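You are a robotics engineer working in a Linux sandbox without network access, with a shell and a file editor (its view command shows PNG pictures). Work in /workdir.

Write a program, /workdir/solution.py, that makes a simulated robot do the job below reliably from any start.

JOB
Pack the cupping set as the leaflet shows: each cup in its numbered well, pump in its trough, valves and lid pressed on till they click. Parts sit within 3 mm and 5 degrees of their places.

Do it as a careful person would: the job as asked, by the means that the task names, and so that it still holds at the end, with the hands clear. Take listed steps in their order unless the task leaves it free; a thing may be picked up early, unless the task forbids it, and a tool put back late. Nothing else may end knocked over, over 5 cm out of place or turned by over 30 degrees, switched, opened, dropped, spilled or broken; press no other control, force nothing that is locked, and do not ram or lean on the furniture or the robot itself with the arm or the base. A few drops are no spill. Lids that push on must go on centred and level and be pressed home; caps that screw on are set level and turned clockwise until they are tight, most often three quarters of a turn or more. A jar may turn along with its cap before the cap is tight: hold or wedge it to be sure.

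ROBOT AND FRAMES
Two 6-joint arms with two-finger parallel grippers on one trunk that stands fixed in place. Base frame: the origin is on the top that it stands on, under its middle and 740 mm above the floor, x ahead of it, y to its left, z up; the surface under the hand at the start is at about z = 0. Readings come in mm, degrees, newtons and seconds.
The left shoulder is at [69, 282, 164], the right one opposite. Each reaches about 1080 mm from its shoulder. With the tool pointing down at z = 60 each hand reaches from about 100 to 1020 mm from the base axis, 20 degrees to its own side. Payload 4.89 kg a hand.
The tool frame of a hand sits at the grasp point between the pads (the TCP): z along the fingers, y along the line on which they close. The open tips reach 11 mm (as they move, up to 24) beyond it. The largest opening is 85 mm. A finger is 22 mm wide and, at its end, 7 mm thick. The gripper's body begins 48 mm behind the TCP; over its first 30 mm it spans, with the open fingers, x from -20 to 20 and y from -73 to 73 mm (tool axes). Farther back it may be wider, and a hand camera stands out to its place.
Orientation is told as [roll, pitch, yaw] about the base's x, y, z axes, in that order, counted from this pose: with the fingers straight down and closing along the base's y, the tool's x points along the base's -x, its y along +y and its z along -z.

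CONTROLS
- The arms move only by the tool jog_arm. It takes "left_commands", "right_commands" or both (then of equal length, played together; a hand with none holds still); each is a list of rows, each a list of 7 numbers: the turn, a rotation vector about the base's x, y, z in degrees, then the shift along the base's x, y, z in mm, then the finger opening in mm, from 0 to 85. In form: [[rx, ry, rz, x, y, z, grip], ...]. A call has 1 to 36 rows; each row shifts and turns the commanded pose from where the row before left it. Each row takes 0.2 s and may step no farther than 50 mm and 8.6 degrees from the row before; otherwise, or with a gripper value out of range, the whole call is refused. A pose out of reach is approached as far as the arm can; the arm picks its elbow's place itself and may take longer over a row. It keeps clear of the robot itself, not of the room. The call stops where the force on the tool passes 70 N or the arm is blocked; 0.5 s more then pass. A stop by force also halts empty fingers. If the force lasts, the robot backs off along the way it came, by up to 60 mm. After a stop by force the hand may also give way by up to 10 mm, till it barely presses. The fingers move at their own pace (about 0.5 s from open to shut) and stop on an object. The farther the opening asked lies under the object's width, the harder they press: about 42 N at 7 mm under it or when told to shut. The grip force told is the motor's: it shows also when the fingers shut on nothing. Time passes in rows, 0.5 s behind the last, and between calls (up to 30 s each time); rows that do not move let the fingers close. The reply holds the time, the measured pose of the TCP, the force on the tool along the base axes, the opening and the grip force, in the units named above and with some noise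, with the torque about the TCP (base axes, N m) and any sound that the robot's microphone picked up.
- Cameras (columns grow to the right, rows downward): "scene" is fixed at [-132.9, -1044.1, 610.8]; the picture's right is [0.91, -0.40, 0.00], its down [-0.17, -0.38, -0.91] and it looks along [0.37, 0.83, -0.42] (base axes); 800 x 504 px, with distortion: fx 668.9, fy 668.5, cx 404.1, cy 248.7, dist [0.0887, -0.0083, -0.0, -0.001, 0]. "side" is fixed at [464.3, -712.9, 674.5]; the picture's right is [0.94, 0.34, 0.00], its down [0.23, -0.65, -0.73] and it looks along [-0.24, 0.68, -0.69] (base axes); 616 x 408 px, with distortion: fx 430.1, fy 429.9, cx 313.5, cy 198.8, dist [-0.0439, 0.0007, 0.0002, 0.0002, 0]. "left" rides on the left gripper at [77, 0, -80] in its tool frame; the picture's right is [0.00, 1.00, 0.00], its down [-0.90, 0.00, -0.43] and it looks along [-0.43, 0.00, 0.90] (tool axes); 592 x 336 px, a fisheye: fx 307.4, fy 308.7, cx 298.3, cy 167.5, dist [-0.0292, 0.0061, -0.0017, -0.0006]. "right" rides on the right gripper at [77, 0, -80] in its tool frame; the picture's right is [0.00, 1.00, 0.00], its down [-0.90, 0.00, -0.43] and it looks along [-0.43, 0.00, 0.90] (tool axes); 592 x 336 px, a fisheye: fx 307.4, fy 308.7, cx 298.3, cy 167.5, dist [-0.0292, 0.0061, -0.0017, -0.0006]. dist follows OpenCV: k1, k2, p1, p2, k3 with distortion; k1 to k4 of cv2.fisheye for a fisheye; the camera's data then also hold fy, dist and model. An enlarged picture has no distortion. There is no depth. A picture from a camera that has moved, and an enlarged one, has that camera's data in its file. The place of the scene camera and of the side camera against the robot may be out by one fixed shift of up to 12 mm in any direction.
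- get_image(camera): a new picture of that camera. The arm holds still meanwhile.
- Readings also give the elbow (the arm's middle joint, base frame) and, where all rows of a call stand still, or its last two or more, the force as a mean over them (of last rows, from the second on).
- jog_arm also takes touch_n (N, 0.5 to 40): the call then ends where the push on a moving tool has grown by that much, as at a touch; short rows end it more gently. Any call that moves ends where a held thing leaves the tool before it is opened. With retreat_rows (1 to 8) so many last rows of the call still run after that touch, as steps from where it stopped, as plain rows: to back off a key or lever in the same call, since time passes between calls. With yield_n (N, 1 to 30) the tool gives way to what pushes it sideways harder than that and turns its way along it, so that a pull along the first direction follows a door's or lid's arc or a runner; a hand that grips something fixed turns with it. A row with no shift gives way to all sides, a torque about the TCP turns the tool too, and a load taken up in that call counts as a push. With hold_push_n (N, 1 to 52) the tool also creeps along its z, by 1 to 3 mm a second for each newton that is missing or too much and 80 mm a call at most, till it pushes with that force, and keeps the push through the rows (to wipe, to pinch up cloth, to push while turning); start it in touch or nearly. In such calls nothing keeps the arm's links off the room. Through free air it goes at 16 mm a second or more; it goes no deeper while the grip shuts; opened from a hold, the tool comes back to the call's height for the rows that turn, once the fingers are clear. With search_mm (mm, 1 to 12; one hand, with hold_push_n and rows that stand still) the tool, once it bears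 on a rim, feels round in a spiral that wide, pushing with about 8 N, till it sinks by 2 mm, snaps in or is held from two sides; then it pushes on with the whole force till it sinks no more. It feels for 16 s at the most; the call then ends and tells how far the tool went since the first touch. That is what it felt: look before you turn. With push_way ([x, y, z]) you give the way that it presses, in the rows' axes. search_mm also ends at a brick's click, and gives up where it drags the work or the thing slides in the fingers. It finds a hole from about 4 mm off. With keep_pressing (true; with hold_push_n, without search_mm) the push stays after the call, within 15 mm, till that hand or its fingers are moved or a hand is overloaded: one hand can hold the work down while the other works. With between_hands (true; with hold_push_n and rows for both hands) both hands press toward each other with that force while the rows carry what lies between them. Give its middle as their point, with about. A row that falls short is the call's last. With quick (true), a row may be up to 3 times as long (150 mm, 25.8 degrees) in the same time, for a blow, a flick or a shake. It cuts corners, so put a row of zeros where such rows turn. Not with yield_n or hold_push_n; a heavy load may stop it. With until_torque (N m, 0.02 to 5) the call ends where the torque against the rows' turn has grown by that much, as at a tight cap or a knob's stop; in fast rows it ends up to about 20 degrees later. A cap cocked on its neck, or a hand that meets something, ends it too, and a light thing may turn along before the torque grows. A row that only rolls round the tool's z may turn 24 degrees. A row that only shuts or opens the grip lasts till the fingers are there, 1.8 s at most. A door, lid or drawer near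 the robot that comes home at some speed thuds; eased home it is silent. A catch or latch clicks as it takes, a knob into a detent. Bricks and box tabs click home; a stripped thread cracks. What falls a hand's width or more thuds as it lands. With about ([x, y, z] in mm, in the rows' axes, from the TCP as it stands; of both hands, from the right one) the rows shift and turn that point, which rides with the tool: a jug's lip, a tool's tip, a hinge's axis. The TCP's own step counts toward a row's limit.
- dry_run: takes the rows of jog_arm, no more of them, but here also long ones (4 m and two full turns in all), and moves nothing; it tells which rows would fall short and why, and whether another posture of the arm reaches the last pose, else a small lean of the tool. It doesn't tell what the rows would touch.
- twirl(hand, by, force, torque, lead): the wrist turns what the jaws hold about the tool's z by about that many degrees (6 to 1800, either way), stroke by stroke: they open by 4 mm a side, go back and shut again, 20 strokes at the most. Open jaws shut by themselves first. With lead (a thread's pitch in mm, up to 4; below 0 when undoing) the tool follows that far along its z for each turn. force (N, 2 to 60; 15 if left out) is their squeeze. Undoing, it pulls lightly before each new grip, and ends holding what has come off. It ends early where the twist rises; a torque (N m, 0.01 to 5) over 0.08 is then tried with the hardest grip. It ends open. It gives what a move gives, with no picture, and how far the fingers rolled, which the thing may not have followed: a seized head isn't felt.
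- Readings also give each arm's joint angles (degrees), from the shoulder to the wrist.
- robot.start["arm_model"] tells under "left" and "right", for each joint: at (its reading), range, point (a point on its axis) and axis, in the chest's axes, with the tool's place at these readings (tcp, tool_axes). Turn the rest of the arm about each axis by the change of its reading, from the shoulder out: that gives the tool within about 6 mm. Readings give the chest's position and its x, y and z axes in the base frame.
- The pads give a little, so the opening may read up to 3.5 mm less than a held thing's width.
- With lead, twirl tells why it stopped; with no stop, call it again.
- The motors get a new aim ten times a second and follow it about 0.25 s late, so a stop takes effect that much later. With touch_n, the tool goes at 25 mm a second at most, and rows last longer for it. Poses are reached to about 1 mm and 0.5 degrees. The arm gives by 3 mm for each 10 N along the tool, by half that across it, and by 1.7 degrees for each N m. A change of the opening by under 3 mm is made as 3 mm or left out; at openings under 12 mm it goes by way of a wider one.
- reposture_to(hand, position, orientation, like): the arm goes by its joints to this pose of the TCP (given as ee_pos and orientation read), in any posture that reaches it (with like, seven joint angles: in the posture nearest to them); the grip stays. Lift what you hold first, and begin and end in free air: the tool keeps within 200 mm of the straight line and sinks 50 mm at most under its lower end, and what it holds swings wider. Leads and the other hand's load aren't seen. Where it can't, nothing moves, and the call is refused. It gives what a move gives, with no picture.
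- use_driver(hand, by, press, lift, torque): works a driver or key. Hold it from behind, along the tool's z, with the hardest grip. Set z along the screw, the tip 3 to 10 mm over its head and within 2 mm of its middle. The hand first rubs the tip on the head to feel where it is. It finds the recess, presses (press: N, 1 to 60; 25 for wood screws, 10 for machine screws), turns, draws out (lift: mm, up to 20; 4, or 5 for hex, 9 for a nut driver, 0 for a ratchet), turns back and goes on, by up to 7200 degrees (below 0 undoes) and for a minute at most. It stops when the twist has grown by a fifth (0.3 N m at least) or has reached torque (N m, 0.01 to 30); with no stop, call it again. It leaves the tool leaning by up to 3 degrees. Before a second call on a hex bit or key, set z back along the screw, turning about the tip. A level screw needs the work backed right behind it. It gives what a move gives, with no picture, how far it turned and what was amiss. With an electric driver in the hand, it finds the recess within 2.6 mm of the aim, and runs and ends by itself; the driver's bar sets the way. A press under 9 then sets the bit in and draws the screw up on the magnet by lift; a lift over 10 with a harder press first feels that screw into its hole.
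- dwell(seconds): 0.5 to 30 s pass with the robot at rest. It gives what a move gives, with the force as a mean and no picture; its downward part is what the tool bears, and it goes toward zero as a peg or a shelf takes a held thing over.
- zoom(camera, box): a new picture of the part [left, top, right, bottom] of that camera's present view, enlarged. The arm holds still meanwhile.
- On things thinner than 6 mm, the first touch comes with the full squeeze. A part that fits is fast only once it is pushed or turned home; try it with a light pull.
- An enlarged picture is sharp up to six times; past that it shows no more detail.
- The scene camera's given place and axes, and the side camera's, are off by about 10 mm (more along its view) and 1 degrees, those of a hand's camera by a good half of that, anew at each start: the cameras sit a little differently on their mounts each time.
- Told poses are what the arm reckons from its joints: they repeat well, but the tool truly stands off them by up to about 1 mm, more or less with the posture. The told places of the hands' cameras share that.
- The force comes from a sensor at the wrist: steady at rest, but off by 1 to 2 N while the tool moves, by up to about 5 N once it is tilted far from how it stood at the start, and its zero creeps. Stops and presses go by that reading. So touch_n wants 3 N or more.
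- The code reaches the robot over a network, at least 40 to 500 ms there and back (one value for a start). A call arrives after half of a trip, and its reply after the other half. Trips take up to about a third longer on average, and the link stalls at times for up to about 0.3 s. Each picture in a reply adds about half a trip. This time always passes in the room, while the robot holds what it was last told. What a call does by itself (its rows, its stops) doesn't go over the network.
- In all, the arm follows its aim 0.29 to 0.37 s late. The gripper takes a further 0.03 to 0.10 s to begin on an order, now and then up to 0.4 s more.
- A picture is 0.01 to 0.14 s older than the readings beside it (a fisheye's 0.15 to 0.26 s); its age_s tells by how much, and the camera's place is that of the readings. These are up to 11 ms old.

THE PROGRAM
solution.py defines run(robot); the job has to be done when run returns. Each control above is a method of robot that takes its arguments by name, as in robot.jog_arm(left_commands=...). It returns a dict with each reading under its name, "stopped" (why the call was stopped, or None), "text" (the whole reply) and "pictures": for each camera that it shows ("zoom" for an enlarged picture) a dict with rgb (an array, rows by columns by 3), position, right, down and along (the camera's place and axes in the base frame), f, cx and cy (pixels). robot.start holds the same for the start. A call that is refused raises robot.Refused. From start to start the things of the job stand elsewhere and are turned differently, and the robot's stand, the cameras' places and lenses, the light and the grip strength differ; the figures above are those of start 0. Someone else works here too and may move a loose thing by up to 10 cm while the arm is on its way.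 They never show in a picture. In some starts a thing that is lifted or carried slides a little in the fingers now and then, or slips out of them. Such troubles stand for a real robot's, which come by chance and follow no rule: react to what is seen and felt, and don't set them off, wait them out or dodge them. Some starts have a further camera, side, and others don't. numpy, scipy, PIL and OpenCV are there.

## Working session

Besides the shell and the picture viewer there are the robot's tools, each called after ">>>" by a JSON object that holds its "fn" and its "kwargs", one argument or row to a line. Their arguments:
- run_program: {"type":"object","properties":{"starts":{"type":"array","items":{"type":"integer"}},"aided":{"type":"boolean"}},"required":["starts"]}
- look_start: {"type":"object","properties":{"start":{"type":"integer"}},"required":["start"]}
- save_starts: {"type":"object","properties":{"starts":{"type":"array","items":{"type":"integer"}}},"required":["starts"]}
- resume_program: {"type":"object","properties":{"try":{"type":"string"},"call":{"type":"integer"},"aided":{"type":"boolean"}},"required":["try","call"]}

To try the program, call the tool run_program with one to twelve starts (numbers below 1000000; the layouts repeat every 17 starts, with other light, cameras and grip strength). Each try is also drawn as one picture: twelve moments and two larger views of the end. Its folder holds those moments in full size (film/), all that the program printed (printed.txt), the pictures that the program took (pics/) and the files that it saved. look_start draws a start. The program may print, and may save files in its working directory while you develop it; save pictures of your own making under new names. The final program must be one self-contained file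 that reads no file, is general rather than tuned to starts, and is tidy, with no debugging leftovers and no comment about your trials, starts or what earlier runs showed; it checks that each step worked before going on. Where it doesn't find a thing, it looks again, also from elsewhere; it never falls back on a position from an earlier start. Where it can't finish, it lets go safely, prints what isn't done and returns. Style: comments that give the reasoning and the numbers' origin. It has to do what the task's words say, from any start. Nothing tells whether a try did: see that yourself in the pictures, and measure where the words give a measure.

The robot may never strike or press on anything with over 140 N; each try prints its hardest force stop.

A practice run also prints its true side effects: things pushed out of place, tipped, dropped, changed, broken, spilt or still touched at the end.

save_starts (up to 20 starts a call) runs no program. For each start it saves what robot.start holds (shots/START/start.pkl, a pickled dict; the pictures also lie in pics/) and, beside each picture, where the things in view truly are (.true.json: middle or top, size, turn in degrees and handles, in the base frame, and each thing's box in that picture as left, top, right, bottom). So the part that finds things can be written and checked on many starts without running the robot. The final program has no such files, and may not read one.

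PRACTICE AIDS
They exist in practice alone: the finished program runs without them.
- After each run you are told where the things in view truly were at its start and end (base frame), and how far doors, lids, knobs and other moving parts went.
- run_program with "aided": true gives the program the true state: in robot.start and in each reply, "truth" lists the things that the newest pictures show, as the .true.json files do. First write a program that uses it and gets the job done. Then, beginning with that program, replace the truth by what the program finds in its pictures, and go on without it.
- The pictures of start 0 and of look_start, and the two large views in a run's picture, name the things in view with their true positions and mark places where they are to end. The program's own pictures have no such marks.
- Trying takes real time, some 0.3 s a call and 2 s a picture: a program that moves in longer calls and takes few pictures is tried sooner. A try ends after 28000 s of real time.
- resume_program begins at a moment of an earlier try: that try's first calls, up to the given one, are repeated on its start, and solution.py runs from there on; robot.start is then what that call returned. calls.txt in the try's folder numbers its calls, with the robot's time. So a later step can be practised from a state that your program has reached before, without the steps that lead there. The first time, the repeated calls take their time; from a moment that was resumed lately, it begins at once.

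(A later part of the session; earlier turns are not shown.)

```bash
cd /workdir; ls; cat build.sh; wc -l src/*.py dev/tail.py; cat src/a_geometry.py src/b_vision.py
```

```text
build.sh
dev
mont.py
pics
runs
shots
solution.py
src
start0
view
#!/bin/sh
# build.sh [dev]
cd /workdir; cat src/[a-z]_*.py > solution.py; [ "$1" = dev ] && cat dev/tail.py >> solution.py; python -c "import solution" && wc -l solution.py
  319 src/a_geometry.py
  185 src/b_vision.py
  120 src/c_finding.py
  181 src/d_arm.py
   51 src/e_grips.py
  374 src/f_job.py
   72 dev/tail.py
 1302 total
"""Packs the cupping set: five cups, five valves, the pump and the lid.

Everything is found with the hand cameras, by fitting the outlines of the parts to the edges
in the pictures. Lengths are in mm, angles in degrees, poses are 4 x 4 matrices.
"""
import copy
import functools
import itertools
from collections import namedtuple

import cv2
import numpy as np
from scipy.optimize import least_squares
from scipy.spatial import ConvexHull
from scipy.spatial.transform import Rotation

UP = np.array([0.0, 0.0, 1.0])
DOWN = np.diag([-1.0, 1.0, -1.0])  # the tool's axes at orientation [0, 0, 0]


# ---------------------------------------------------------------- poses

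def turn(vector):
    return Rotation.from_rotvec(vector, degrees=True).as_matrix()


def turn_vector(matrix):
    return Rotation.from_matrix(matrix[:3, :3]).as_rotvec(degrees=True)


def frame(place=(0, 0, 0), axes=np.eye(3)):
    pose = np.eye(4)
    pose[:3, :3], pose[:3, 3] = axes, place
    return pose


def level(place, yaw=0.0):
    return frame(place, turn(UP * yaw))


def tool_axes(yaw, pitch=0.0, roll=0.0):
    return Rotation.from_euler("xyz", [roll, pitch, yaw], degrees=True).as_matrix() @ DOWN


def inverse(pose):
    return frame(-pose[:3, :3].T @ pose[:3, 3], pose[:3, :3].T)


def apply(pose, points):
    return np.asarray(points, float) @ pose[:3, :3].T + pose[:3, 3]


def shifted(pose, shift):
    return frame(pose[:3, 3] + shift, pose[:3, :3])


def nudged(pose, step, axes=np.eye(3)):
    """The pose shifted by step[:3] and turned on the spot by step[3:], both in the given axes."""
    return frame(pose[:3, 3] + axes @ step[:3], turn(axes @ step[3:]) @ pose[:3, :3])


def wrapped(angle):
    return (angle + 180) % 360 - 180


def heading(vector):
    return np.degrees(np.arctan2(vector[1], vector[0]))


def tilt(pose):
    return np.degrees(np.arccos(np.clip(pose[2, 2], -1, 1)))


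def length(vector):
    return float(np.linalg.norm(vector))


def unit(vectors):
    return vectors / np.maximum(np.linalg.norm(vectors, axis=-1, keepdims=True), 1e-9)


# ---------------------------------------------------------------- shapes

def circle(count):
    angles = np.arange(count) * 2 * np.pi / count
    return np.column_stack([np.cos(angles), np.sin(angles), np.zeros(count)])


def lathe(profile, count=40):
    """Points of a round body about z, from its profile of (radius, height)."""
    return np.vstack([circle(count) * radius + UP * z for radius, z in profile])


def block(xs, ys, zs, rounding=0.0):
    """Points of a box between the given bounds, with rounded edges."""
    inner = [(low + rounding, high - rounding) for low, high in (xs, ys, zs)]
    corners = np.array(list(itertools.product(*inner)))
    if not rounding:
        return corners
    octant = unit(np.array([v for v in itertools.product(range(4), repeat=3) if sum(v) == 3]))
    return np.vstack([c + rounding * octant * np.sign(c - corners.mean(0)) for c in corners])


SEE_THROUGH = ("glass", "clear")


class Solid:
    """A convex piece of a part. Its tint names the colour by which its outline shows."""

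    def __init__(self, points, tint=None):
        self.points, self.tint = np.asarray(points, float), tint
        self.planes = np.unique(ConvexHull(self.points).equations.round(4), axis=0)

    def entry(self, eye, points):
        """Where the rays from the eye enter the solid: 1 is at the points, inf is a miss."""
        height = self.planes[:, :3] @ eye + self.planes[:, 3]
        rate = (points - eye) @ self.planes[:, :3].T
        crossing = -height / np.where(np.abs(rate) < 1e-9, 1e-9, rate)
        enters = np.where(rate < 0, crossing, -np.inf).max(1)
        leaves = np.where(rate >= 0, crossing, np.inf).min(1)
        return np.where((enters < leaves) & (leaves > 0), enters, np.inf)

    def gap(self, points):
        """A lower bound of the points' distances from the solid."""
        return (points @ self.planes[:, :3].T + self.planes[:, 3]).max(1)

    def outline(self, pixels):
        """Evenly spaced points on the silhouette, and its outward normals in the picture."""
        order = cv2.convexHull(pixels.astype(np.float32), returnPoints=False)[:, 0]
        following = np.roll(order, -1)
        sides = pixels[following] - pixels[order]
        sizes = np.maximum(np.linalg.norm(sides, axis=1), 1e-6)
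        ends = np.cumsum(sizes)
        count = int(np.clip(ends[-1] / 7, 12, 110))
        along = (np.arange(count) + 0.5) * ends[-1] / count
        side = np.searchsorted(ends, along)
        share = ((ends[side] - along) / sizes[side])[:, None]
        points = self.points[order[side]] * share + self.points[following[side]] * (1 - share)
        normals = unit(sides[side, ::-1] * [1, -1])
        outward = np.sign(((pixels[order[side]] - pixels[order].mean(0)) * normals).sum(1))
        return points, normals * outward[:, None]


class Part:
    """A thing made of convex solids. It is spotted by those of its tint, and gripped across its width."""

    def __init__(self, name, solids, tint, width=0.0):
        self.name, self.solids, self.tint, self.width = name, solids, tint, width
        self.points = np.vstack([solid.points for solid in solids])
        self.middle = (self.points.min(0) + self.points.max(0)) / 2
        self.radius = np.linalg.norm(self.points - self.middle, axis=1).max()

    def edges(self, view, pose):
        """The edges that a view should show: (points in the part's frame, normals, tint)."""
        eye = apply(inverse(pose), view.eye)
        found = []
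        for solid in self.solids:
            if solid.tint is None:
                continue
            points, normals = solid.outline(view.project(apply(pose, solid.points)))
            shown = view.shows(apply(pose, points))
            for other in self.solids:
                if other is solid:
                    continue
                if other.tint == solid.tint or solid.tint in SEE_THROUGH:
                    shown &= np.isinf(other.entry(eye, points))  # no clear edge against the other
                elif other.tint not in SEE_THROUGH:
                    shown &= other.entry(eye, points) > 0.995
            found.append((points[shown], normals[shown], solid.tint))
        return found


# The sizes below were measured on the set itself.
TRAY_FLOOR = 4.0     # the trays' floors above the table
WELL_FLOOR = 6.0     # the case's well floors, insert top and lip top above its foot
INSERT_TOP = 26.0
LIP_TOP = 34.0
LIP_INSIDE = (124.0, 74.0)
WELLS = [(-88, 36, 30), (-19, 36, 27), (44, 36, 24), (99, 36, 21), (99, -36, 18)]  # x, y, radius
TROUGH = [(-115.2, -69.5), (-96.2, -69.5), (-96.2, -55.5), (52.8, -55.5),
          (52.8, -24.5), (-96.2, -24.5), (-96.2, -10.5), (-115.2, -10.5)]
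CUP_HEIGHT = 64.0
VALVE_SEAT = 56.0    # a valve's foot above its cup's foot, once it has clicked
VALVE_HEIGHT = 22.0
PUMP_SEAT = (-31.5, -40.0, 31.0)  # the middle of the pump's axis in the case's frame
LID_HEIGHT = 95.0


def cup_part(number):
    """A cup stands on a ring 1 mm narrower than its well; its frame is at the middle of its foot."""
    radius = WELLS[number - 1][2] - 2.0
    ring = lathe([(radius + 0.4, 0), (radius + 1, 0.8), (radius + 1, 4.3), (radius + 0.3, 5)])
    dome = [((radius - 0.4) * np.cos(a), 40 + 16.3 * np.sin(a)) for a in np.radians([0, 23, 45, 68, 80])]
    nipple = lathe([(4.4, 56), (4.4, 61), (3, CUP_HEIGHT)], 24)
    solids = [Solid(ring, "glass"), Solid(lathe([(radius - 0.4, 3)] + dome), "clear"), Solid(nipple, "plain")]
    return Part(f"cup {number}", solids, "glass", width=2 * radius)


def pump_part():
    """The pump lies along its x, with the nozzle ahead; its frame is at the middle of its axis."""
    def along_x(profile):
        return lathe(profile, 32)[:, [2, 0, 1]]
    return Part("pump", [Solid(block((-82, -66), (-28, 28), (-14, 14), 3), "red"),
                         Solid(along_x([(3.5, -66), (3.5, -40)])),
                         Solid(along_x([(12, -40), (14, -38), (14, 58), (12, 62)]), "plain"),
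                         Solid(along_x([(14.2, 30), (14.2, 50)]), "teal"),
                         Solid(along_x([(8.5, 62), (8.5, 81), (7.5, 82)]), "red")], "red", width=28)


CUPS = [cup_part(number) for number in range(1, 6)]
VALVE = Part("valve", [Solid(lathe([(7.45, 0), (7.45, 13), (6.45, 14)]), "yellow"),
                       Solid(lathe([(2.5, 14), (2.5, 18)], 16), "yellow"),
                       Solid(lathe([(3.2, 18), (4, 19), (4, 21), (3.2, VALVE_HEIGHT)], 24), "yellow")],
             "yellow", width=15)
PUMP = pump_part()
LID = Part("lid", [Solid(block((-47.5, 47.5), (-7.5, 7.5), (80, LID_HEIGHT), 3.3), "teal"),
                   Solid(block((-47.5, -35.5), (-7.5, 7.5), (64, 83), 3), "teal"),
                   Solid(block((35.5, 47.5), (-7.5, 7.5), (64, 83), 3), "teal"),
                   Solid(block((-128, 128), (-78, 78), (0, 64.5), 3.5), "glass"),
                   Solid(block((-130, 130), (-80, 80), (0, 5)), "glass")], "teal", width=16)


class Case(Part):
    """The case shows best by the edges of its white insert: the lip, the wells and the trough."""

    def __init__(self):
        walls = [block((-130, 130), (side * 77 - 3, side * 77 + 3), (0, LIP_TOP)) for side in (-1, 1)]
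        walls += [block((side * 127 - 3, side * 127 + 3), (-80, 80), (0, LIP_TOP)) for side in (-1, 1)]
        insert = Solid(block((-124, 124), (-74, 74), (0, INSERT_TOP)))
        super().__init__("case", [Solid(wall, "teal") for wall in walls] + [insert], "teal")

    @staticmethod
    def polygon(corners):
        """Points along a counter-clockwise polygon, short of its corners, and outward normals."""
        points, normals = [], []
        for a, b in zip(np.array(corners, float), np.roll(corners, -1, axis=0)):
            way, size = unit(b - a), length(b - a)
            for t in np.linspace(3, size - 3, max(2, int(size / 4.5))):
                points.append([*(a + t * way), INSERT_TOP])
                normals.append([way[1], -way[0], 0])
        return np.array(points), np.array(normals)

    def edges(self, view, pose):
        eye = apply(inverse(pose), view.eye)
        x, y = LIP_INSIDE
        lip, outward = self.polygon([(-x, -y), (x, -y), (x, y), (-x, y)])
        lip[((eye - lip) * outward).sum(1) > 0, 2] = LIP_TOP  # seen from outside, it hides its foot
        trough, away = self.polygon(TROUGH)
        rims = np.vstack([circle(40) * r + [x, y, INSERT_TOP] for x, y, r in WELLS])
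        found = []
        for points, dark, tint in ((lip, outward, "white"), (trough, -away, "hollow"),
                                   (rims, -np.tile(circle(40), (len(WELLS), 1)), "hollow")):
            shown = view.shows(apply(pose, points + dark))
            if tint == "hollow":  # a wall seen almost edge on blurs its rim with its foot
                slope = ((eye - points) * dark).sum(1) / (eye[2] - INSERT_TOP)
                shown &= (slope < 0.02) | (slope > 0.12)
            here = view.project(apply(pose, points))
            tangents = view.project(apply(pose, points + 0.1 * np.cross(UP, dark))) - here
            normals = unit(tangents[:, ::-1] * [1, -1])
            side = view.project(apply(pose, points + 0.1 * dark)) - here
            normals *= np.sign((side * normals).sum(1))[:, None]
            found.append((points[shown], normals[shown], tint))
        return found


CASE = Case()
Thing = namedtuple("Thing", "part pose")


# ---------------------------------------------------------------- the gripper

def fingertip(opening):
    """How far the tips reach beyond the TCP: they swing on links 57 mm long, from 11 to 24 mm."""
    return np.sqrt(57.15 ** 2 - (opening / 2 - 5.5) ** 2) - 32.6


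def finger_points(opening):
    """The corners of the pads and of the links behind them, in the tool's frame."""
    half, tip = opening / 2, fingertip(opening)
    swing = np.radians(40.4) - np.arcsin((half - 5.5) / 57.15)
    elbow = (37.5 + 31.5 * np.cos(swing) + 4.1 * np.sin(swing),
             -83.5 + 31.5 * np.sin(swing) - 4.1 * np.cos(swing))
    pad = [(11, half, tip), (11, half + 7, tip), (11, half + 12, tip - 22),
           (11, half, tip - 38), (11, half + 14, tip - 38)]
    links = [(13.5, half + 1, tip - 38), (13.5, half + 14, tip - 34), (13.5, half + 31, tip - 48),
             (13.5, *elbow), (20, half + 1, tip - 50), (20, 7, -75), (20, 37, -90)]
    return [np.array([(sx * x, sy * y, z) for x, y, z in piece for sx in (-1, 1)])
            for piece in (pad, links) for sy in (-1, 1)]


def palm_points():
    return [block((-30, 30), (-40, 40), (-90, -58)), lathe([(45, -90), (45, -240)], 12)]


@functools.cache
def hand_cloud(opening):
    """Points all over the skin of the hand and of its camera, for judging clearances."""
    cloud = []
    for corners in finger_points(opening) + palm_points() + [block((40, 100), (-25, 25), (-110, -68))]:
        pitch = 4 if corners[:, 2].min() > -40 else 9
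        ticks = [np.linspace(low, high, int((high - low) / pitch) + 2)
                 for low, high in zip(corners.min(0), corners.max(0))]
        grid = np.array(list(itertools.product(*ticks)))
        depth = -Solid(corners).gap(grid)
        cloud += [corners, grid[(depth > -0.1) & (depth < pitch)]]
    return np.vstack(cloud)


def clearance(tool, opening, things, enough=10.0):
    """The least gap between the hand and the things, as far as it is under enough."""
    cloud, least = apply(tool, hand_cloud(opening)), enough
    for part, pose in things:
        local = apply(inverse(pose), cloud)
        for solid in part.solids:
            near = ((local > solid.points.min(0) - least) & (local < solid.points.max(0) + least)).all(1)
            least = solid.gap(local[near]).min(initial=least)
            if least < 0:
                return least
    return least


# ---------------------------------------------------------------- pictures

# The hand cameras as told: at [77, 0, -80] in the tool's frame, tipped towards the fingers.
CAMERA = frame([77, 0, -80], np.array([[0, 1, 0], [-0.9029, 0, -0.4298], [-0.4298, 0, 0.9029]]).T)

# For each tint: the mix of red, green and blue that falls at its outline, the blur in pixels, and
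# the least slope per pixel that stands out from the grain.
TINTS = {"white": ((1, 0, 0), 1.0, 3.0), "hollow": ((1, 0, 0), 1.0, 2.0),
         "plain": ((0.4, 0.4, 0.2), 1.0, 1.5), "red": ((1, -0.7, -0.3), 1.3, 2.0),
         "yellow": ((0.6, 0.4, -1), 1.3, 1.5), "teal": ((-1, 0.6, 0.4), 1.3, 1.2),
         "glass": ((-1, 0.6, 0.4), 1.8, 0.55), "clear": ((0.4, 0.4, 0.2), 1.0, 1.2)}
EITHER_WAY = ("plain", "clear")  # these may be darker or brighter than what lies behind them


def sample(image, pixels):
    """Bilinear values of an image at an array of pixel places of shape (rows, columns, 2)."""
    return cv2.remap(image, pixels.astype(np.float32), None, cv2.INTER_LINEAR)


class View:
    """An enlarged picture from a hand's camera, with the place that it was taken from."""

    def __init__(self, picture, tcp, opening, mount):
        axes = np.column_stack([picture[key] for key in ("right", "down", "along")])
        self.tool = frame(tcp, axes @ CAMERA[:3, :3].T)  # finer than the orientation reading
        self.focal, self.centre = picture["f"], np.array([picture["cx"], picture["cy"]])
        hand = finger_points(opening) + palm_points()
        self.blockers = [(inverse(self.tool), Solid(points)) for points in hand]
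        self.place_camera(mount)
        self.rgb = picture["rgb"]
        self.size = np.array(self.rgb.shape[1::-1])
        self.maps = {}
        # The table and the insert are near grey, so the brighter dull pixels show the colour cast.
        few = cv2.resize(self.rgb, (64, 64), interpolation=cv2.INTER_AREA).reshape(-1, 3) + 1.0
        dull = few[(few.min(1) > 0.7 * few.max(1)) & (few.max(1) < 250)]
        bright = dull[dull[:, 1] >= np.percentile(dull[:, 1], 70)] if len(dull) else np.ones((1, 3))
        self.gains = 1 / np.median(bright / bright.mean(1, keepdims=True), axis=0)

    def place_camera(self, mount):
        """mount: how far the camera truly sits from its told place, as a step in the tool's axes."""
        self.camera = self.tool @ nudged(CAMERA, mount)
        self.eye = self.camera[:3, 3]

    def project(self, points, camera=None):
        camera = self.camera if camera is None else camera
        local = (np.asarray(points) - camera[:3, 3]) @ camera[:3, :3]
        return self.focal * local[..., :2] / np.maximum(local[..., 2:], 1.0) + self.centre

    def on_plane(self, pixel, height):
        ray = self.camera[:3, :3] @ [*(pixel - self.centre), self.focal]
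        return self.eye + ray * (height - self.eye[2]) / ray[2]

    def scale(self, point):
        """Pixels for each mm at that point."""
        return self.focal / max(1.0, (point - self.eye) @ self.camera[:3, 2])

    def past(self, things):
        """The same view, knowing that these things hide what is behind them; flat glass does not."""
        view = copy.copy(self)
        view.blockers = self.blockers + [(inverse(pose), solid) for part, pose in things
                                         for solid in part.solids if solid.tint != "glass"]
        return view

    def shows(self, points):
        """Which of the points lie in the picture and are not hidden."""
        pixels = self.project(points)
        shown = ((pixels > 5) & (pixels < self.size - 6)).all(1)
        for back, solid in self.blockers:
            shown[shown] = solid.entry(apply(back, self.eye), apply(back, points[shown])) > 1
        return shown

    def share_shown(self, thing):
        return np.mean([self.shows(apply(thing.pose, solid.points)).mean() for solid in thing.part.solids])

    def colour(self, tint, blur=0.0):
        mix, least_blur, _ = TINTS[tint]
        image = self.rgb.astype(np.float32) @ (self.gains * mix).astype(np.float32)
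        return cv2.GaussianBlur(image, (0, 0), max(blur, least_blur))

    def slopes(self, tint, blur=0.0):
        """The tint's gradient, in units of the least slope that counts as an edge."""
        _, least_blur, least_slope = TINTS[tint]
        blur = max(round(blur), least_blur)
        if (tint, blur) not in self.maps:
            image = self.colour(tint, blur) * np.float32(blur / least_blur / least_slope / 8)
            self.maps[tint, blur] = np.dstack([cv2.Sobel(image, -1, 1, 0), cv2.Sobel(image, -1, 0, 1)])
        return self.maps[tint, blur]

    def agreement(self, pixels, normals, tint, blur):
        """From 0 to 1: how well the picture has edges at the pixels, across those normals."""
        slopes = sample(self.slopes(tint, blur), pixels)
        fall = -(slopes * normals.astype(np.float32)).sum(-1)
        fall = np.abs(fall) if tint in EITHER_WAY else np.maximum(fall, 0)
        strength = np.hypot(slopes[..., 0], slopes[..., 1]) + 1e-6
        return (fall / strength) ** 4 * strength / (strength + 2)

    def nearest_edges(self, pixels, normals, tint, reach):
        """The edges within reach along the normals, and which of the pixels have one."""
        steps = np.linspace(-reach - 1, reach + 1, 41)
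        slopes = sample(self.slopes(tint), pixels[:, None] + steps[:, None] * normals[:, None])
        fall = -(slopes * normals[:, None]).sum(-1)
        fall = np.abs(fall) if tint in EITHER_WAY else fall
        before, here, after = fall[:, :-2], fall[:, 1:-1], fall[:, 2:]
        square = here > 0.8 * np.hypot(slopes[:, 1:-1, 0], slopes[:, 1:-1, 1])
        peak = (here > before) & (here >= after) & (here > 1) & square
        merit = peak * np.sqrt(np.abs(here)) * (1 - 0.6 * (steps[1:-1] / (reach + 1)) ** 2)
        best = (np.arange(len(pixels)), merit.argmax(1))
        bend = np.minimum(before - 2 * here + after, -1e-6)[best]
        between = np.clip(0.5 * (before - after)[best] / bend, -1, 1)
        offsets = steps[1:-1][best[1]] + between * (steps[1] - steps[0])
        return pixels + offsets[:, None] * normals, peak[best]


def slide(view, part, pose, reach):
    """Slides the part's outline over the picture, by up to reach mm, to where it fits best."""
    middle = apply(pose, part.middle)
    scale = view.scale(middle)
    spacing = max(2.0, reach * scale / 14)
    steps = np.arange(-14, 15) * spacing
    steps = steps[np.abs(steps) <= reach * scale + 1]
    shifts = np.array(list(itertools.product(steps, steps)))
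    total, count = np.zeros(len(shifts)), 0
    for points, normals, tint in part.edges(view, pose):
        if len(points):
            pixels = view.project(apply(pose, points[::2])) + shifts[:, None]
            total += view.agreement(pixels, normals[::2], tint, 0.7 * spacing).sum(1)
            count += pixels.shape[1]
    target = view.on_plane(view.project(middle) + shifts[total.argmax()], middle[2])
    return total.max() / max(count, 10), shifted(pose, target - middle)


def match(view, part, pose, reach):
    """Pairs the part's edge points with the picture's: (points, normals, pixels), and how many
    points were looked for."""
    pairs, wanted = [(np.zeros((0, 3)), np.zeros((0, 2)), np.zeros((0, 2)))], 0
    for points, normals, tint in part.edges(view, pose):
        if len(points):
            pixels, found = view.nearest_edges(view.project(apply(pose, points)), normals, tint, reach)
            pairs.append((points[found], normals[found], pixels[found]))
            wanted += len(points)
    return [np.vstack(column) for column in zip(*pairs)], wanted


def misses(view, pose, pairs, camera=None):
    points, normals, pixels = pairs
    return ((view.project(apply(pose, points), camera) - pixels) * normals).sum(1)


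def fit(views, part, expected, spread, guess=None, axes=np.eye(3), reach=2.5):
    """Refines a pose until the outline lies on the edges of the views.

    spread holds how far the pose may be from the expected one (shift and turn in the given axes);
    reach, how far the guess may be off. Returns the share of the outline borne out, and the pose.
    """
    pivot = frame(part.middle)
    start = expected @ pivot
    step = np.zeros(6)
    if guess is not None:
        step = np.r_[axes.T @ ((guess @ pivot) - start)[:3, 3], axes.T @ turn_vector(guess @ inverse(expected))]

    def posed(step):
        return nudged(start, step, axes) @ inverse(pivot)

    for share in (1, 1, 0.6, 0.6, 0.4, 0.3, 0.3):
        normal = np.diag(1 / np.square(spread, dtype=float))
        pull = -normal @ step
        borne_out = wanted = 0
        for view in views:
            scale = view.scale(apply(posed(step), part.middle))
            grain = max(0.6, 0.15 * scale)  # edges are good to about 0.6 pixel, the sizes to 0.15 mm
            window = max(3 * grain, share * reach * scale)
            pairs, count = match(view, part, posed(step), window)
            miss = misses(view, posed(step), pairs)
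            rates = np.column_stack([misses(view, posed(step + 0.01 * e), pairs) - miss
                                     for e in np.eye(6)]) / 0.01
            # Neighbouring points err alike, so a view counts as no more than 40 of them.
            weights = 40 / max(40, len(miss)) / grain ** 2 / (1 + (3 * miss / window) ** 2) ** 2
            normal += rates.T @ (rates * weights[:, None])
            pull -= rates.T @ (weights * miss)
            borne_out += np.sum(np.abs(miss) < 2 * grain)
            wanted += count
        step += np.linalg.solve(normal, pull)
    return borne_out / max(wanted, 12), posed(step)
```

```bash
cd /workdir; cat src/c_finding.py src/d_arm.py src/e_grips.py
```

```text
# ---------------------------------------------------------------- finding things

# The table between the arms' feet and the leaflet, which has drawings of all the parts on it.
CELL = 3.0
TABLE = np.dstack(np.meshgrid(np.arange(90, 590, CELL), np.arange(-750, 750, CELL), indexing="ij"))
BORNE_OUT = 0.45  # a part bears out 0.6 to 0.9 of its outline, a wrong guess less than 0.4


def stances(part):
    """The ways in which a part may rest on a level surface, with its middle over the origin."""
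    if part is PUMP:
        return [level((0, 0, 14), yaw) for yaw in range(0, 360, 6)]
    if part is LID:
        return [level((0, 0, 0), yaw) for yaw in range(0, 180, 6)]
    if part is CASE:
        return [level((0, 0, 0), yaw) for yaw in range(0, 360, 4)]
    return [np.eye(4)]


def stencil(part, stance):
    """The part's coloured pieces as seen from above, against their surroundings."""
    half = int((part.radius + 25) / CELL)
    image = np.zeros((2 * half + 1, 2 * half + 1), np.float32)
    for solid in part.solids:
        if solid.tint == part.tint:
            cells = np.round(apply(stance, solid.points)[:, 1::-1] / CELL).astype(np.int32) + half
            cv2.fillConvexPoly(image, cv2.convexHull(cells), 1)
    kernel = image - cv2.GaussianBlur(image, (0, 0), 12 / CELL)
    return kernel / (kernel * image).sum()


def seeds(view, part, poses, floor, most):
    """The places on the table where the part's colour has its shape: for each, the likeliest poses."""
    coloured = np.vstack([solid.points for solid in part.solids if solid.tint == part.tint])
    height = apply(poses[0], part.middle if part in CUPS else coloured.mean(0))[2]
    points = np.dstack([TABLE, np.full(TABLE.shape[:2], floor + height)])
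    plan = sample(view.colour(part.tint, 1.5), view.project(points))
    shown = view.shows(points.reshape(-1, 3)).reshape(plan.shape)
    plan = np.where(shown, np.maximum(plan, 0), 0).astype(np.float32)
    responses = np.array([cv2.filter2D(plan, -1, stencil(part, pose)) for pose in poses])
    best = responses.max(0)
    peaks = np.argwhere((best == cv2.dilate(best, np.ones((7, 7)))) & (best > 4 * TINTS[part.tint][2]))
    for row, column in sorted(peaks, key=lambda peak: -best[tuple(peak)])[:most]:
        order = np.argsort(-responses[:, row, column])[:4]
        yield [shifted(poses[i], [*TABLE[row, column], floor]) for i in order]


def resting_spread(part, slack, rise):
    lean = 3.0 if part is LID else 0.3  # the lid may rest on the edge of its tray
    return [slack, slack, rise, lean, lean, 6]


def home_in(view, part, guess, slack, rise):
    """Fits a resting part that is within slack of the guess, and within rise of its height."""
    results = []
    for change in (0, -0.5, 0.5, -1, 1) if rise > 5 else [0]:
        pose = slide(view, part, shifted(guess, UP * change * rise), slack)[1]
        spread = resting_spread(part, slack, rise)
        rough = fit([view], part, pose, spread, reach=min(6.0, 0.12 * part.radius))[1]
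        results.append(fit([view], part, pose, spread, rough))
        if results[-1][0] > 0.85:
            break
    return max(results, key=lambda result: result[0])


def find_all(view, kinds, floor, rise, most=12, slack=12.0):
    """The things of these like kinds that a view shows, as (support, thing), the surest first."""
    typical = kinds[len(kinds) // 2]
    found = []
    for poses in seeds(view, typical, stances(typical), floor, most):
        tries = [(*slide(view, part, pose, slack), part) for part in kinds for pose in poses]
        for score, pose, part in sorted(tries, key=lambda entry: -entry[0])[:3]:
            if score > 0.25 and view.share_shown(Thing(part, pose)) > 0.55:
                support, pose = home_in(view, part, pose, slack / 2, rise)
                found.append((support, Thing(part, pose)))
    kept = []
    for support, thing in sorted(found, key=lambda entry: -entry[0]):
        if support > BORNE_OUT and not any(overlap(thing, other) for _, other in kept):
            kept.append((support, thing))
    return kept


def middle_of(thing):
    return apply(thing.pose, thing.part.middle)


def overlap(one, other):
    """Whether two finds of like kinds are too near each other to be two things."""
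    room = 0.4 * (one.part.width + other.part.width) if one.part in CUPS else one.part.radius
    return length((middle_of(one) - middle_of(other))[:2]) < room


def calibrate(views, poses):
    """Finds the camera's true place on the hand from views of the case at several turns and heights.

    poses holds the case as fitted in each view alone. Returns the mount, the case's pose, and the
    least share of the case's edges that these explain in any view.
    """
    guess = level([*np.mean([pose[:2, 3] for pose in poses], axis=0), 0], heading(poses[0][:2, 0]))
    # The arm stands off its told poses by about 0.3 mm and 0.07 degrees, differently in each view.
    spread = np.r_[[8] * 3, [1] * 3, 20, 20, 5, np.tile([0.3] * 3 + [0.07] * 3, len(views))]

    def unpack(values):
        cameras = [nudged(view.tool @ nudged(CAMERA, values[:6]), step)
                   for view, step in zip(views, values[9:].reshape(-1, 6))]
        return nudged(guess, np.r_[values[6:8], 0, 0, 0, values[8]]), cameras

    def errors(values):
        case, cameras = unpack(values)
        return [misses(view, case, pair, camera) for view, pair, camera in zip(views, pairs, cameras)]

    pairs, wanted = zip(*[match(view, CASE, pose, 2.0) for view, pose in zip(views, poses)])
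    values = least_squares(lambda v: np.concatenate(errors(v) + [v / spread]), np.zeros(len(spread)),
                           loss="soft_l1").x
    if np.abs(values[9:] / spread[9:]).max() > 6:
        return values[:6], unpack(values)[0], 0.0
    support = min(np.sum(np.abs(miss) < 1.2) / count for miss, count in zip(errors(values), wanted))
    return values[:6], unpack(values)[0], support


# ---------------------------------------------------------------- the arms

class Mishap(Exception):
    """A step went wrong in a way that another try may mend."""


class Arm:
    """One arm. pose is the tool as measured, aim as commanded; load is in the tool's frame."""

    WRIST = 242.0    # from the TCP back to the wrist's centre, by the arm's model
    NEAREST = 250.0  # with the wrist nearer to its own foot than this, the arm meets itself

    def __init__(self, robot, name):
        self.robot, self.name = robot, name
        self.side = 1 if name == "left" else -1
        self.foot = np.array([60.0, 420.0 * self.side])
        self.lens = robot.start["pictures"][name]
        self.mount = np.zeros(6)
        self.load, self.sounds = None, ""
        self.read(robot.start)
        self.aim, self.grip = self.pose, 85.0

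    def read(self, reply):
        roll, pitch, yaw = reply[f"{self.name}_orientation"]
        self.pose = frame(reply[f"{self.name}_ee_pos"], tool_axes(yaw, pitch, roll))
        self.opening = reply[f"{self.name}_opening"]
        self.sounds += str(reply.get("heard", ""))

    def carried(self):
        return [Thing(self.load.part, self.pose @ self.load.pose)] if self.load else []

    def look(self, target=None, size=np.inf):
        """An enlarged picture that reaches size mm around the target, or of all that is ahead."""
        extent = np.array(self.lens["rgb"].shape[1::-1])
        middle, half = extent / 2, extent.min() / 2
        if target is not None:
            ray = apply(inverse(self.pose @ nudged(CAMERA, self.mount)), target)
            angle = np.arctan2(length(ray[:2]), ray[2])  # a fisheye spreads angles evenly
            half = min(half, self.lens["f"] * size / length(ray))
            middle = [self.lens["cx"], self.lens["cy"]] + self.lens["f"] * angle * unit(ray[:2])
            middle = np.clip(middle, half, extent - half)
        box = [int(round(edge)) for edge in (*(middle - half), *(middle + half))]
        picture = self.robot.zoom(camera=self.name, box=box)["pictures"]["zoom"]
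        return View(picture, self.pose[:3, 3], self.opening, self.mount)

    # ---- paths

    def outward(self, pose):
        """From the arm's foot to its wrist, seen from above."""
        return apply(pose, [0, 0, -self.WRIST])[:2] - self.foot

    def twist(self, pose):
        """The tool's yaw, counted within the last joint's one turn, and its lean at that yaw."""
        quaternion = Rotation.from_matrix(pose[:3, :3] @ DOWN).as_quat()
        yaw = np.degrees(2 * np.arctan2(quaternion[2], quaternion[3]))
        out = self.outward(pose)  # the wrist stands 133 mm beside the arm's plane
        middle = heading(out) + self.side * np.degrees(np.arcsin(min(1, 133 / length(out))))
        return middle + wrapped(yaw - middle), turn_vector(turn(-UP * yaw) @ pose[:3, :3] @ DOWN)

    def route(self, start, goal, step, swing):
        """Poses along a straight line that bends round the arm's foot, at most step and swing apart."""
        (yaw, lean), (end_yaw, end_lean) = self.twist(start), self.twist(goal)
        ring = min(300, length(self.outward(start)), length(self.outward(goal)))

        def pose_at(t):
            axes = turn(UP * (yaw + t * (end_yaw - yaw))) @ turn(lean + t * (end_lean - lean)) @ DOWN
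            pose = frame(start[:3, 3] + t * (goal - start)[:3, 3], axes)
            out = self.outward(pose)
            return shifted(pose, np.r_[unit(out) * max(0, ring - length(out)), 0])

        shares = np.linspace(0, 1, 31)
        shifts = np.linalg.norm(np.diff([pose_at(t)[:3, 3] for t in shares], axis=0), axis=1)
        turns = (abs(end_yaw - yaw) + length(end_lean - lean)) / len(shifts)
        effort = np.r_[0, np.cumsum(np.maximum(shifts / step, turns / swing) + 1e-9)]
        marks = np.linspace(0, effort[-1], int(effort[-1]) + 2)[1:]
        return [pose_at(t) for t in np.interp(marks, effort, shares)]

    def rows(self, goals, step=45.0, swing=8.0):
        """The rows that lead through the goals. The robot rounds them to a tenth, so this does too."""
        pose, rows = self.aim, []
        for goal in goals:
            for way in self.route(pose, goal, step, swing):
                row = np.round(np.r_[turn_vector(way @ inverse(pose)), (way - pose)[:3, 3]], 1)
                pose = nudged(pose, np.roll(row, 3))
                rows.append([*row.tolist(), self.grip])
        return rows

    def reaches(self, *goals):
        """A move that falls short may stray anywhere, so every long one is asked about first."""
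        rows = self.rows(goals, step=120, swing=25)
        try:
            return "every row is in reach" in self.robot.dry_run(**{f"{self.name}_commands": rows})["text"]
        except self.robot.Refused:
            return False

    # ---- moves

    def still(self, count):
        return [[0.0] * 6 + [self.grip]] * count

    def jog(self, rows, **options):
        """Plays the rows; returns whether a touch ended them. Any other stop is a mishap."""
        for first in range(0, len(rows), 36):
            reply = self.robot.jog_arm(**{f"{self.name}_commands": rows[first:first + 36]}, **options)
            self.read(reply)
            for row in rows[first:first + 36]:
                self.aim = nudged(self.aim, np.roll(row[:6], 3))
            astray = length((self.aim - self.pose)[:3, 3]) > 6 and "hold_push_n" not in options
            if reply["stopped"] or astray:
                self.aim = self.pose
            if self.load and self.opening < self.load.part.width - 4.5:
                name, self.load = self.load.part.name, None
                raise Mishap(f"the {name} left the fingers")
            if reply["stopped"] and "touch_n" in options:
                return True
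            if reply["stopped"] or astray:
                raise Mishap(reply["stopped"] or f"the {self.name} arm fell short")
        return False

    def move(self, *goals, step=45.0):
        """Two still rows let the arm, which lags by a third of a second, arrive before a picture."""
        self.jog(self.rows(goals, step) + self.still(2))

    def travel(self, goal, grip=None):
        """A move through free air, if need be by way of a pose that is well inside the arm's range."""
        roomy = frame((400, 250 * self.side, 300), DOWN)
        for goals in ([goal], [roomy, goal]):
            if self.reaches(*goals):
                self.grip = self.grip if grip is None else float(grip)
                return self.move(*goals)
        raise Mishap(f"the {self.name} arm finds no way")

    def rise_to(self, height):
        if self.aim[2, 3] < height - 1:
            self.move(shifted(self.aim, UP * (height - self.aim[2, 3])), step=30)

    def feel_to(self, goal, step=15.0):
        """Moves slowly; returns whether it met something. 5 N is well over the sensor's 2 N of error."""
        start, way = self.aim, unit((goal - self.aim)[:3, 3])
        touched = self.jog(self.rows([goal], step), touch_n=5)
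        if touched:  # the robot then aims at the point of the line that the tool has come to
            self.aim = frame(start[:3, 3] + way * (way @ (self.pose - start)[:3, 3]), goal[:3, :3])
        return touched

        self.grip = float(opening)
        self.jog(self.still(4))

    def settle(self, goal, point, leeway):
        """Brings a point of the tool's frame over its place at the goal to within 0.4 mm.

        The joints stick by up to 0.8 mm and 0.5 degrees, so small corrections alone do nothing.
        Each try backs off and comes in the same way, last of all straight down.
        """
        aim = goal
        for _ in range(5):
            above = shifted(aim, UP * 8)
            self.move(nudged(above, np.array([3, -3, 0, 0, 0, 1.5])), above, above, aim, step=6)
            slant = turn_vector(goal @ inverse(self.pose))
            error = apply(goal, point) - apply(self.pose, point)
            if length(error[:2]) < 0.4 and length(slant) < leeway:
                return
            pivot = frame(point)
            aim = nudged(aim @ pivot, 0.8 * np.r_[error, slant]) @ inverse(pivot)

    def press(self, forces):
        """Pushes straight down, harder each time, until a catch snaps; then lifts off."""
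        for force in forces:
            self.jog(self.still(8), hold_push_n=force, push_way=[0, 0, -1])
            if self.clicked():
                break
        # The arm gives by 0.37 mm for each newton, and its aim has crept that far beyond the tool.
        self.aim = shifted(self.pose, -UP * 0.37 * force)
        self.read(self.robot.jog_arm(**{f"{self.name}_commands": self.rows([shifted(self.pose, UP * 12)], 12)
                                        + self.still(2)}))
        self.aim = self.pose

    def clicked(self):
        return "snap" in self.sounds or "click" in self.sounds


# ---------------------------------------------------------------- ways of holding

# tips: where the fingertips meet, as a height in the part's frame. wide, shut and free: openings for
# coming down over the part, gripping it and letting it go; 7 mm under the width is the full grip.
# depth: how far it sinks from the rim of its place to its seat. hover: its height over the seat
# for the last look, from which the camera still sees the place under it.
Handling = namedtuple("Handling", "tips wide shut free depth hover")
HANDLING = {VALVE: Handling(3, 31, 5, 27, 8, 36), PUMP: Handling(-3, 40, 18, 36, 9, 26),
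            LID: Handling(79, 40, 0, 40, 8, 18),
            **{cup: Handling(31, cup.width + 16, cup.width - 8, cup.width + 6, 20, 34) for cup in CUPS}}


def symmetries(part):
    """The turns about its z that leave a part looking the same."""
    step = 360 if part is PUMP else 180 if part is LID else 15
    return [level((0, 0, 0), yaw) for yaw in range(0, 360, step)]


def grips(part):
    """Tool poses in the part's frame, with a cost for straying from the upright, centred grip.

    A lean takes the wrist away from the arm's own foot, or the hand away from a neighbour.
    """
    if part is LID:
        styles = [(0, 0, 0, 0)]
    elif part is PUMP:
        styles = itertools.product((0, 180), (0, -12, 12, -25, 25), (0, -5, 5), (0, -15, 15))
    else:
        styles = itertools.product([0], (0, -10, 10, -20, 20, 30), [0], [0])
    for yaw, pitch, roll, along in styles:
        axes = tool_axes(yaw, pitch, roll)
        tips = np.array([along, 0.0, HANDLING[part].tips])
        if part is VALVE:
            tips[2] += 7 * abs(axes[0, 2])  # keeps the pads' lower corners off the tray
        cost = 0.15 * abs(pitch) + 0.5 * abs(roll) + 0.05 * abs(along)
        yield cost, frame(tips - axes[:, 2] * fingertip(part.width), axes)


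def awkwardness(arm, tool, opening, obstacles):
    """The cost of a tool pose among obstacles; infinite where the hand or the arm has no room."""
    radial = length(arm.outward(tool))
    gap = clearance(tool, opening, obstacles) if radial > arm.NEAREST else -1
    if gap < 0.5:
        return np.inf
    # The leaflet leans away from x = 490 at the nearest, at 54 degrees; the camera stands out most.
    camera = apply(tool, [100, 0, -70])
    leaflet = max(0, camera[0] - 470 - camera[2] / np.tan(np.radians(54)))
    swing = abs(arm.twist(tool)[0] - arm.twist(arm.aim)[0])
    return 30 / gap + 0.1 * max(0, 275 - radial) + 0.2 * leaflet + 0.01 * swing
```

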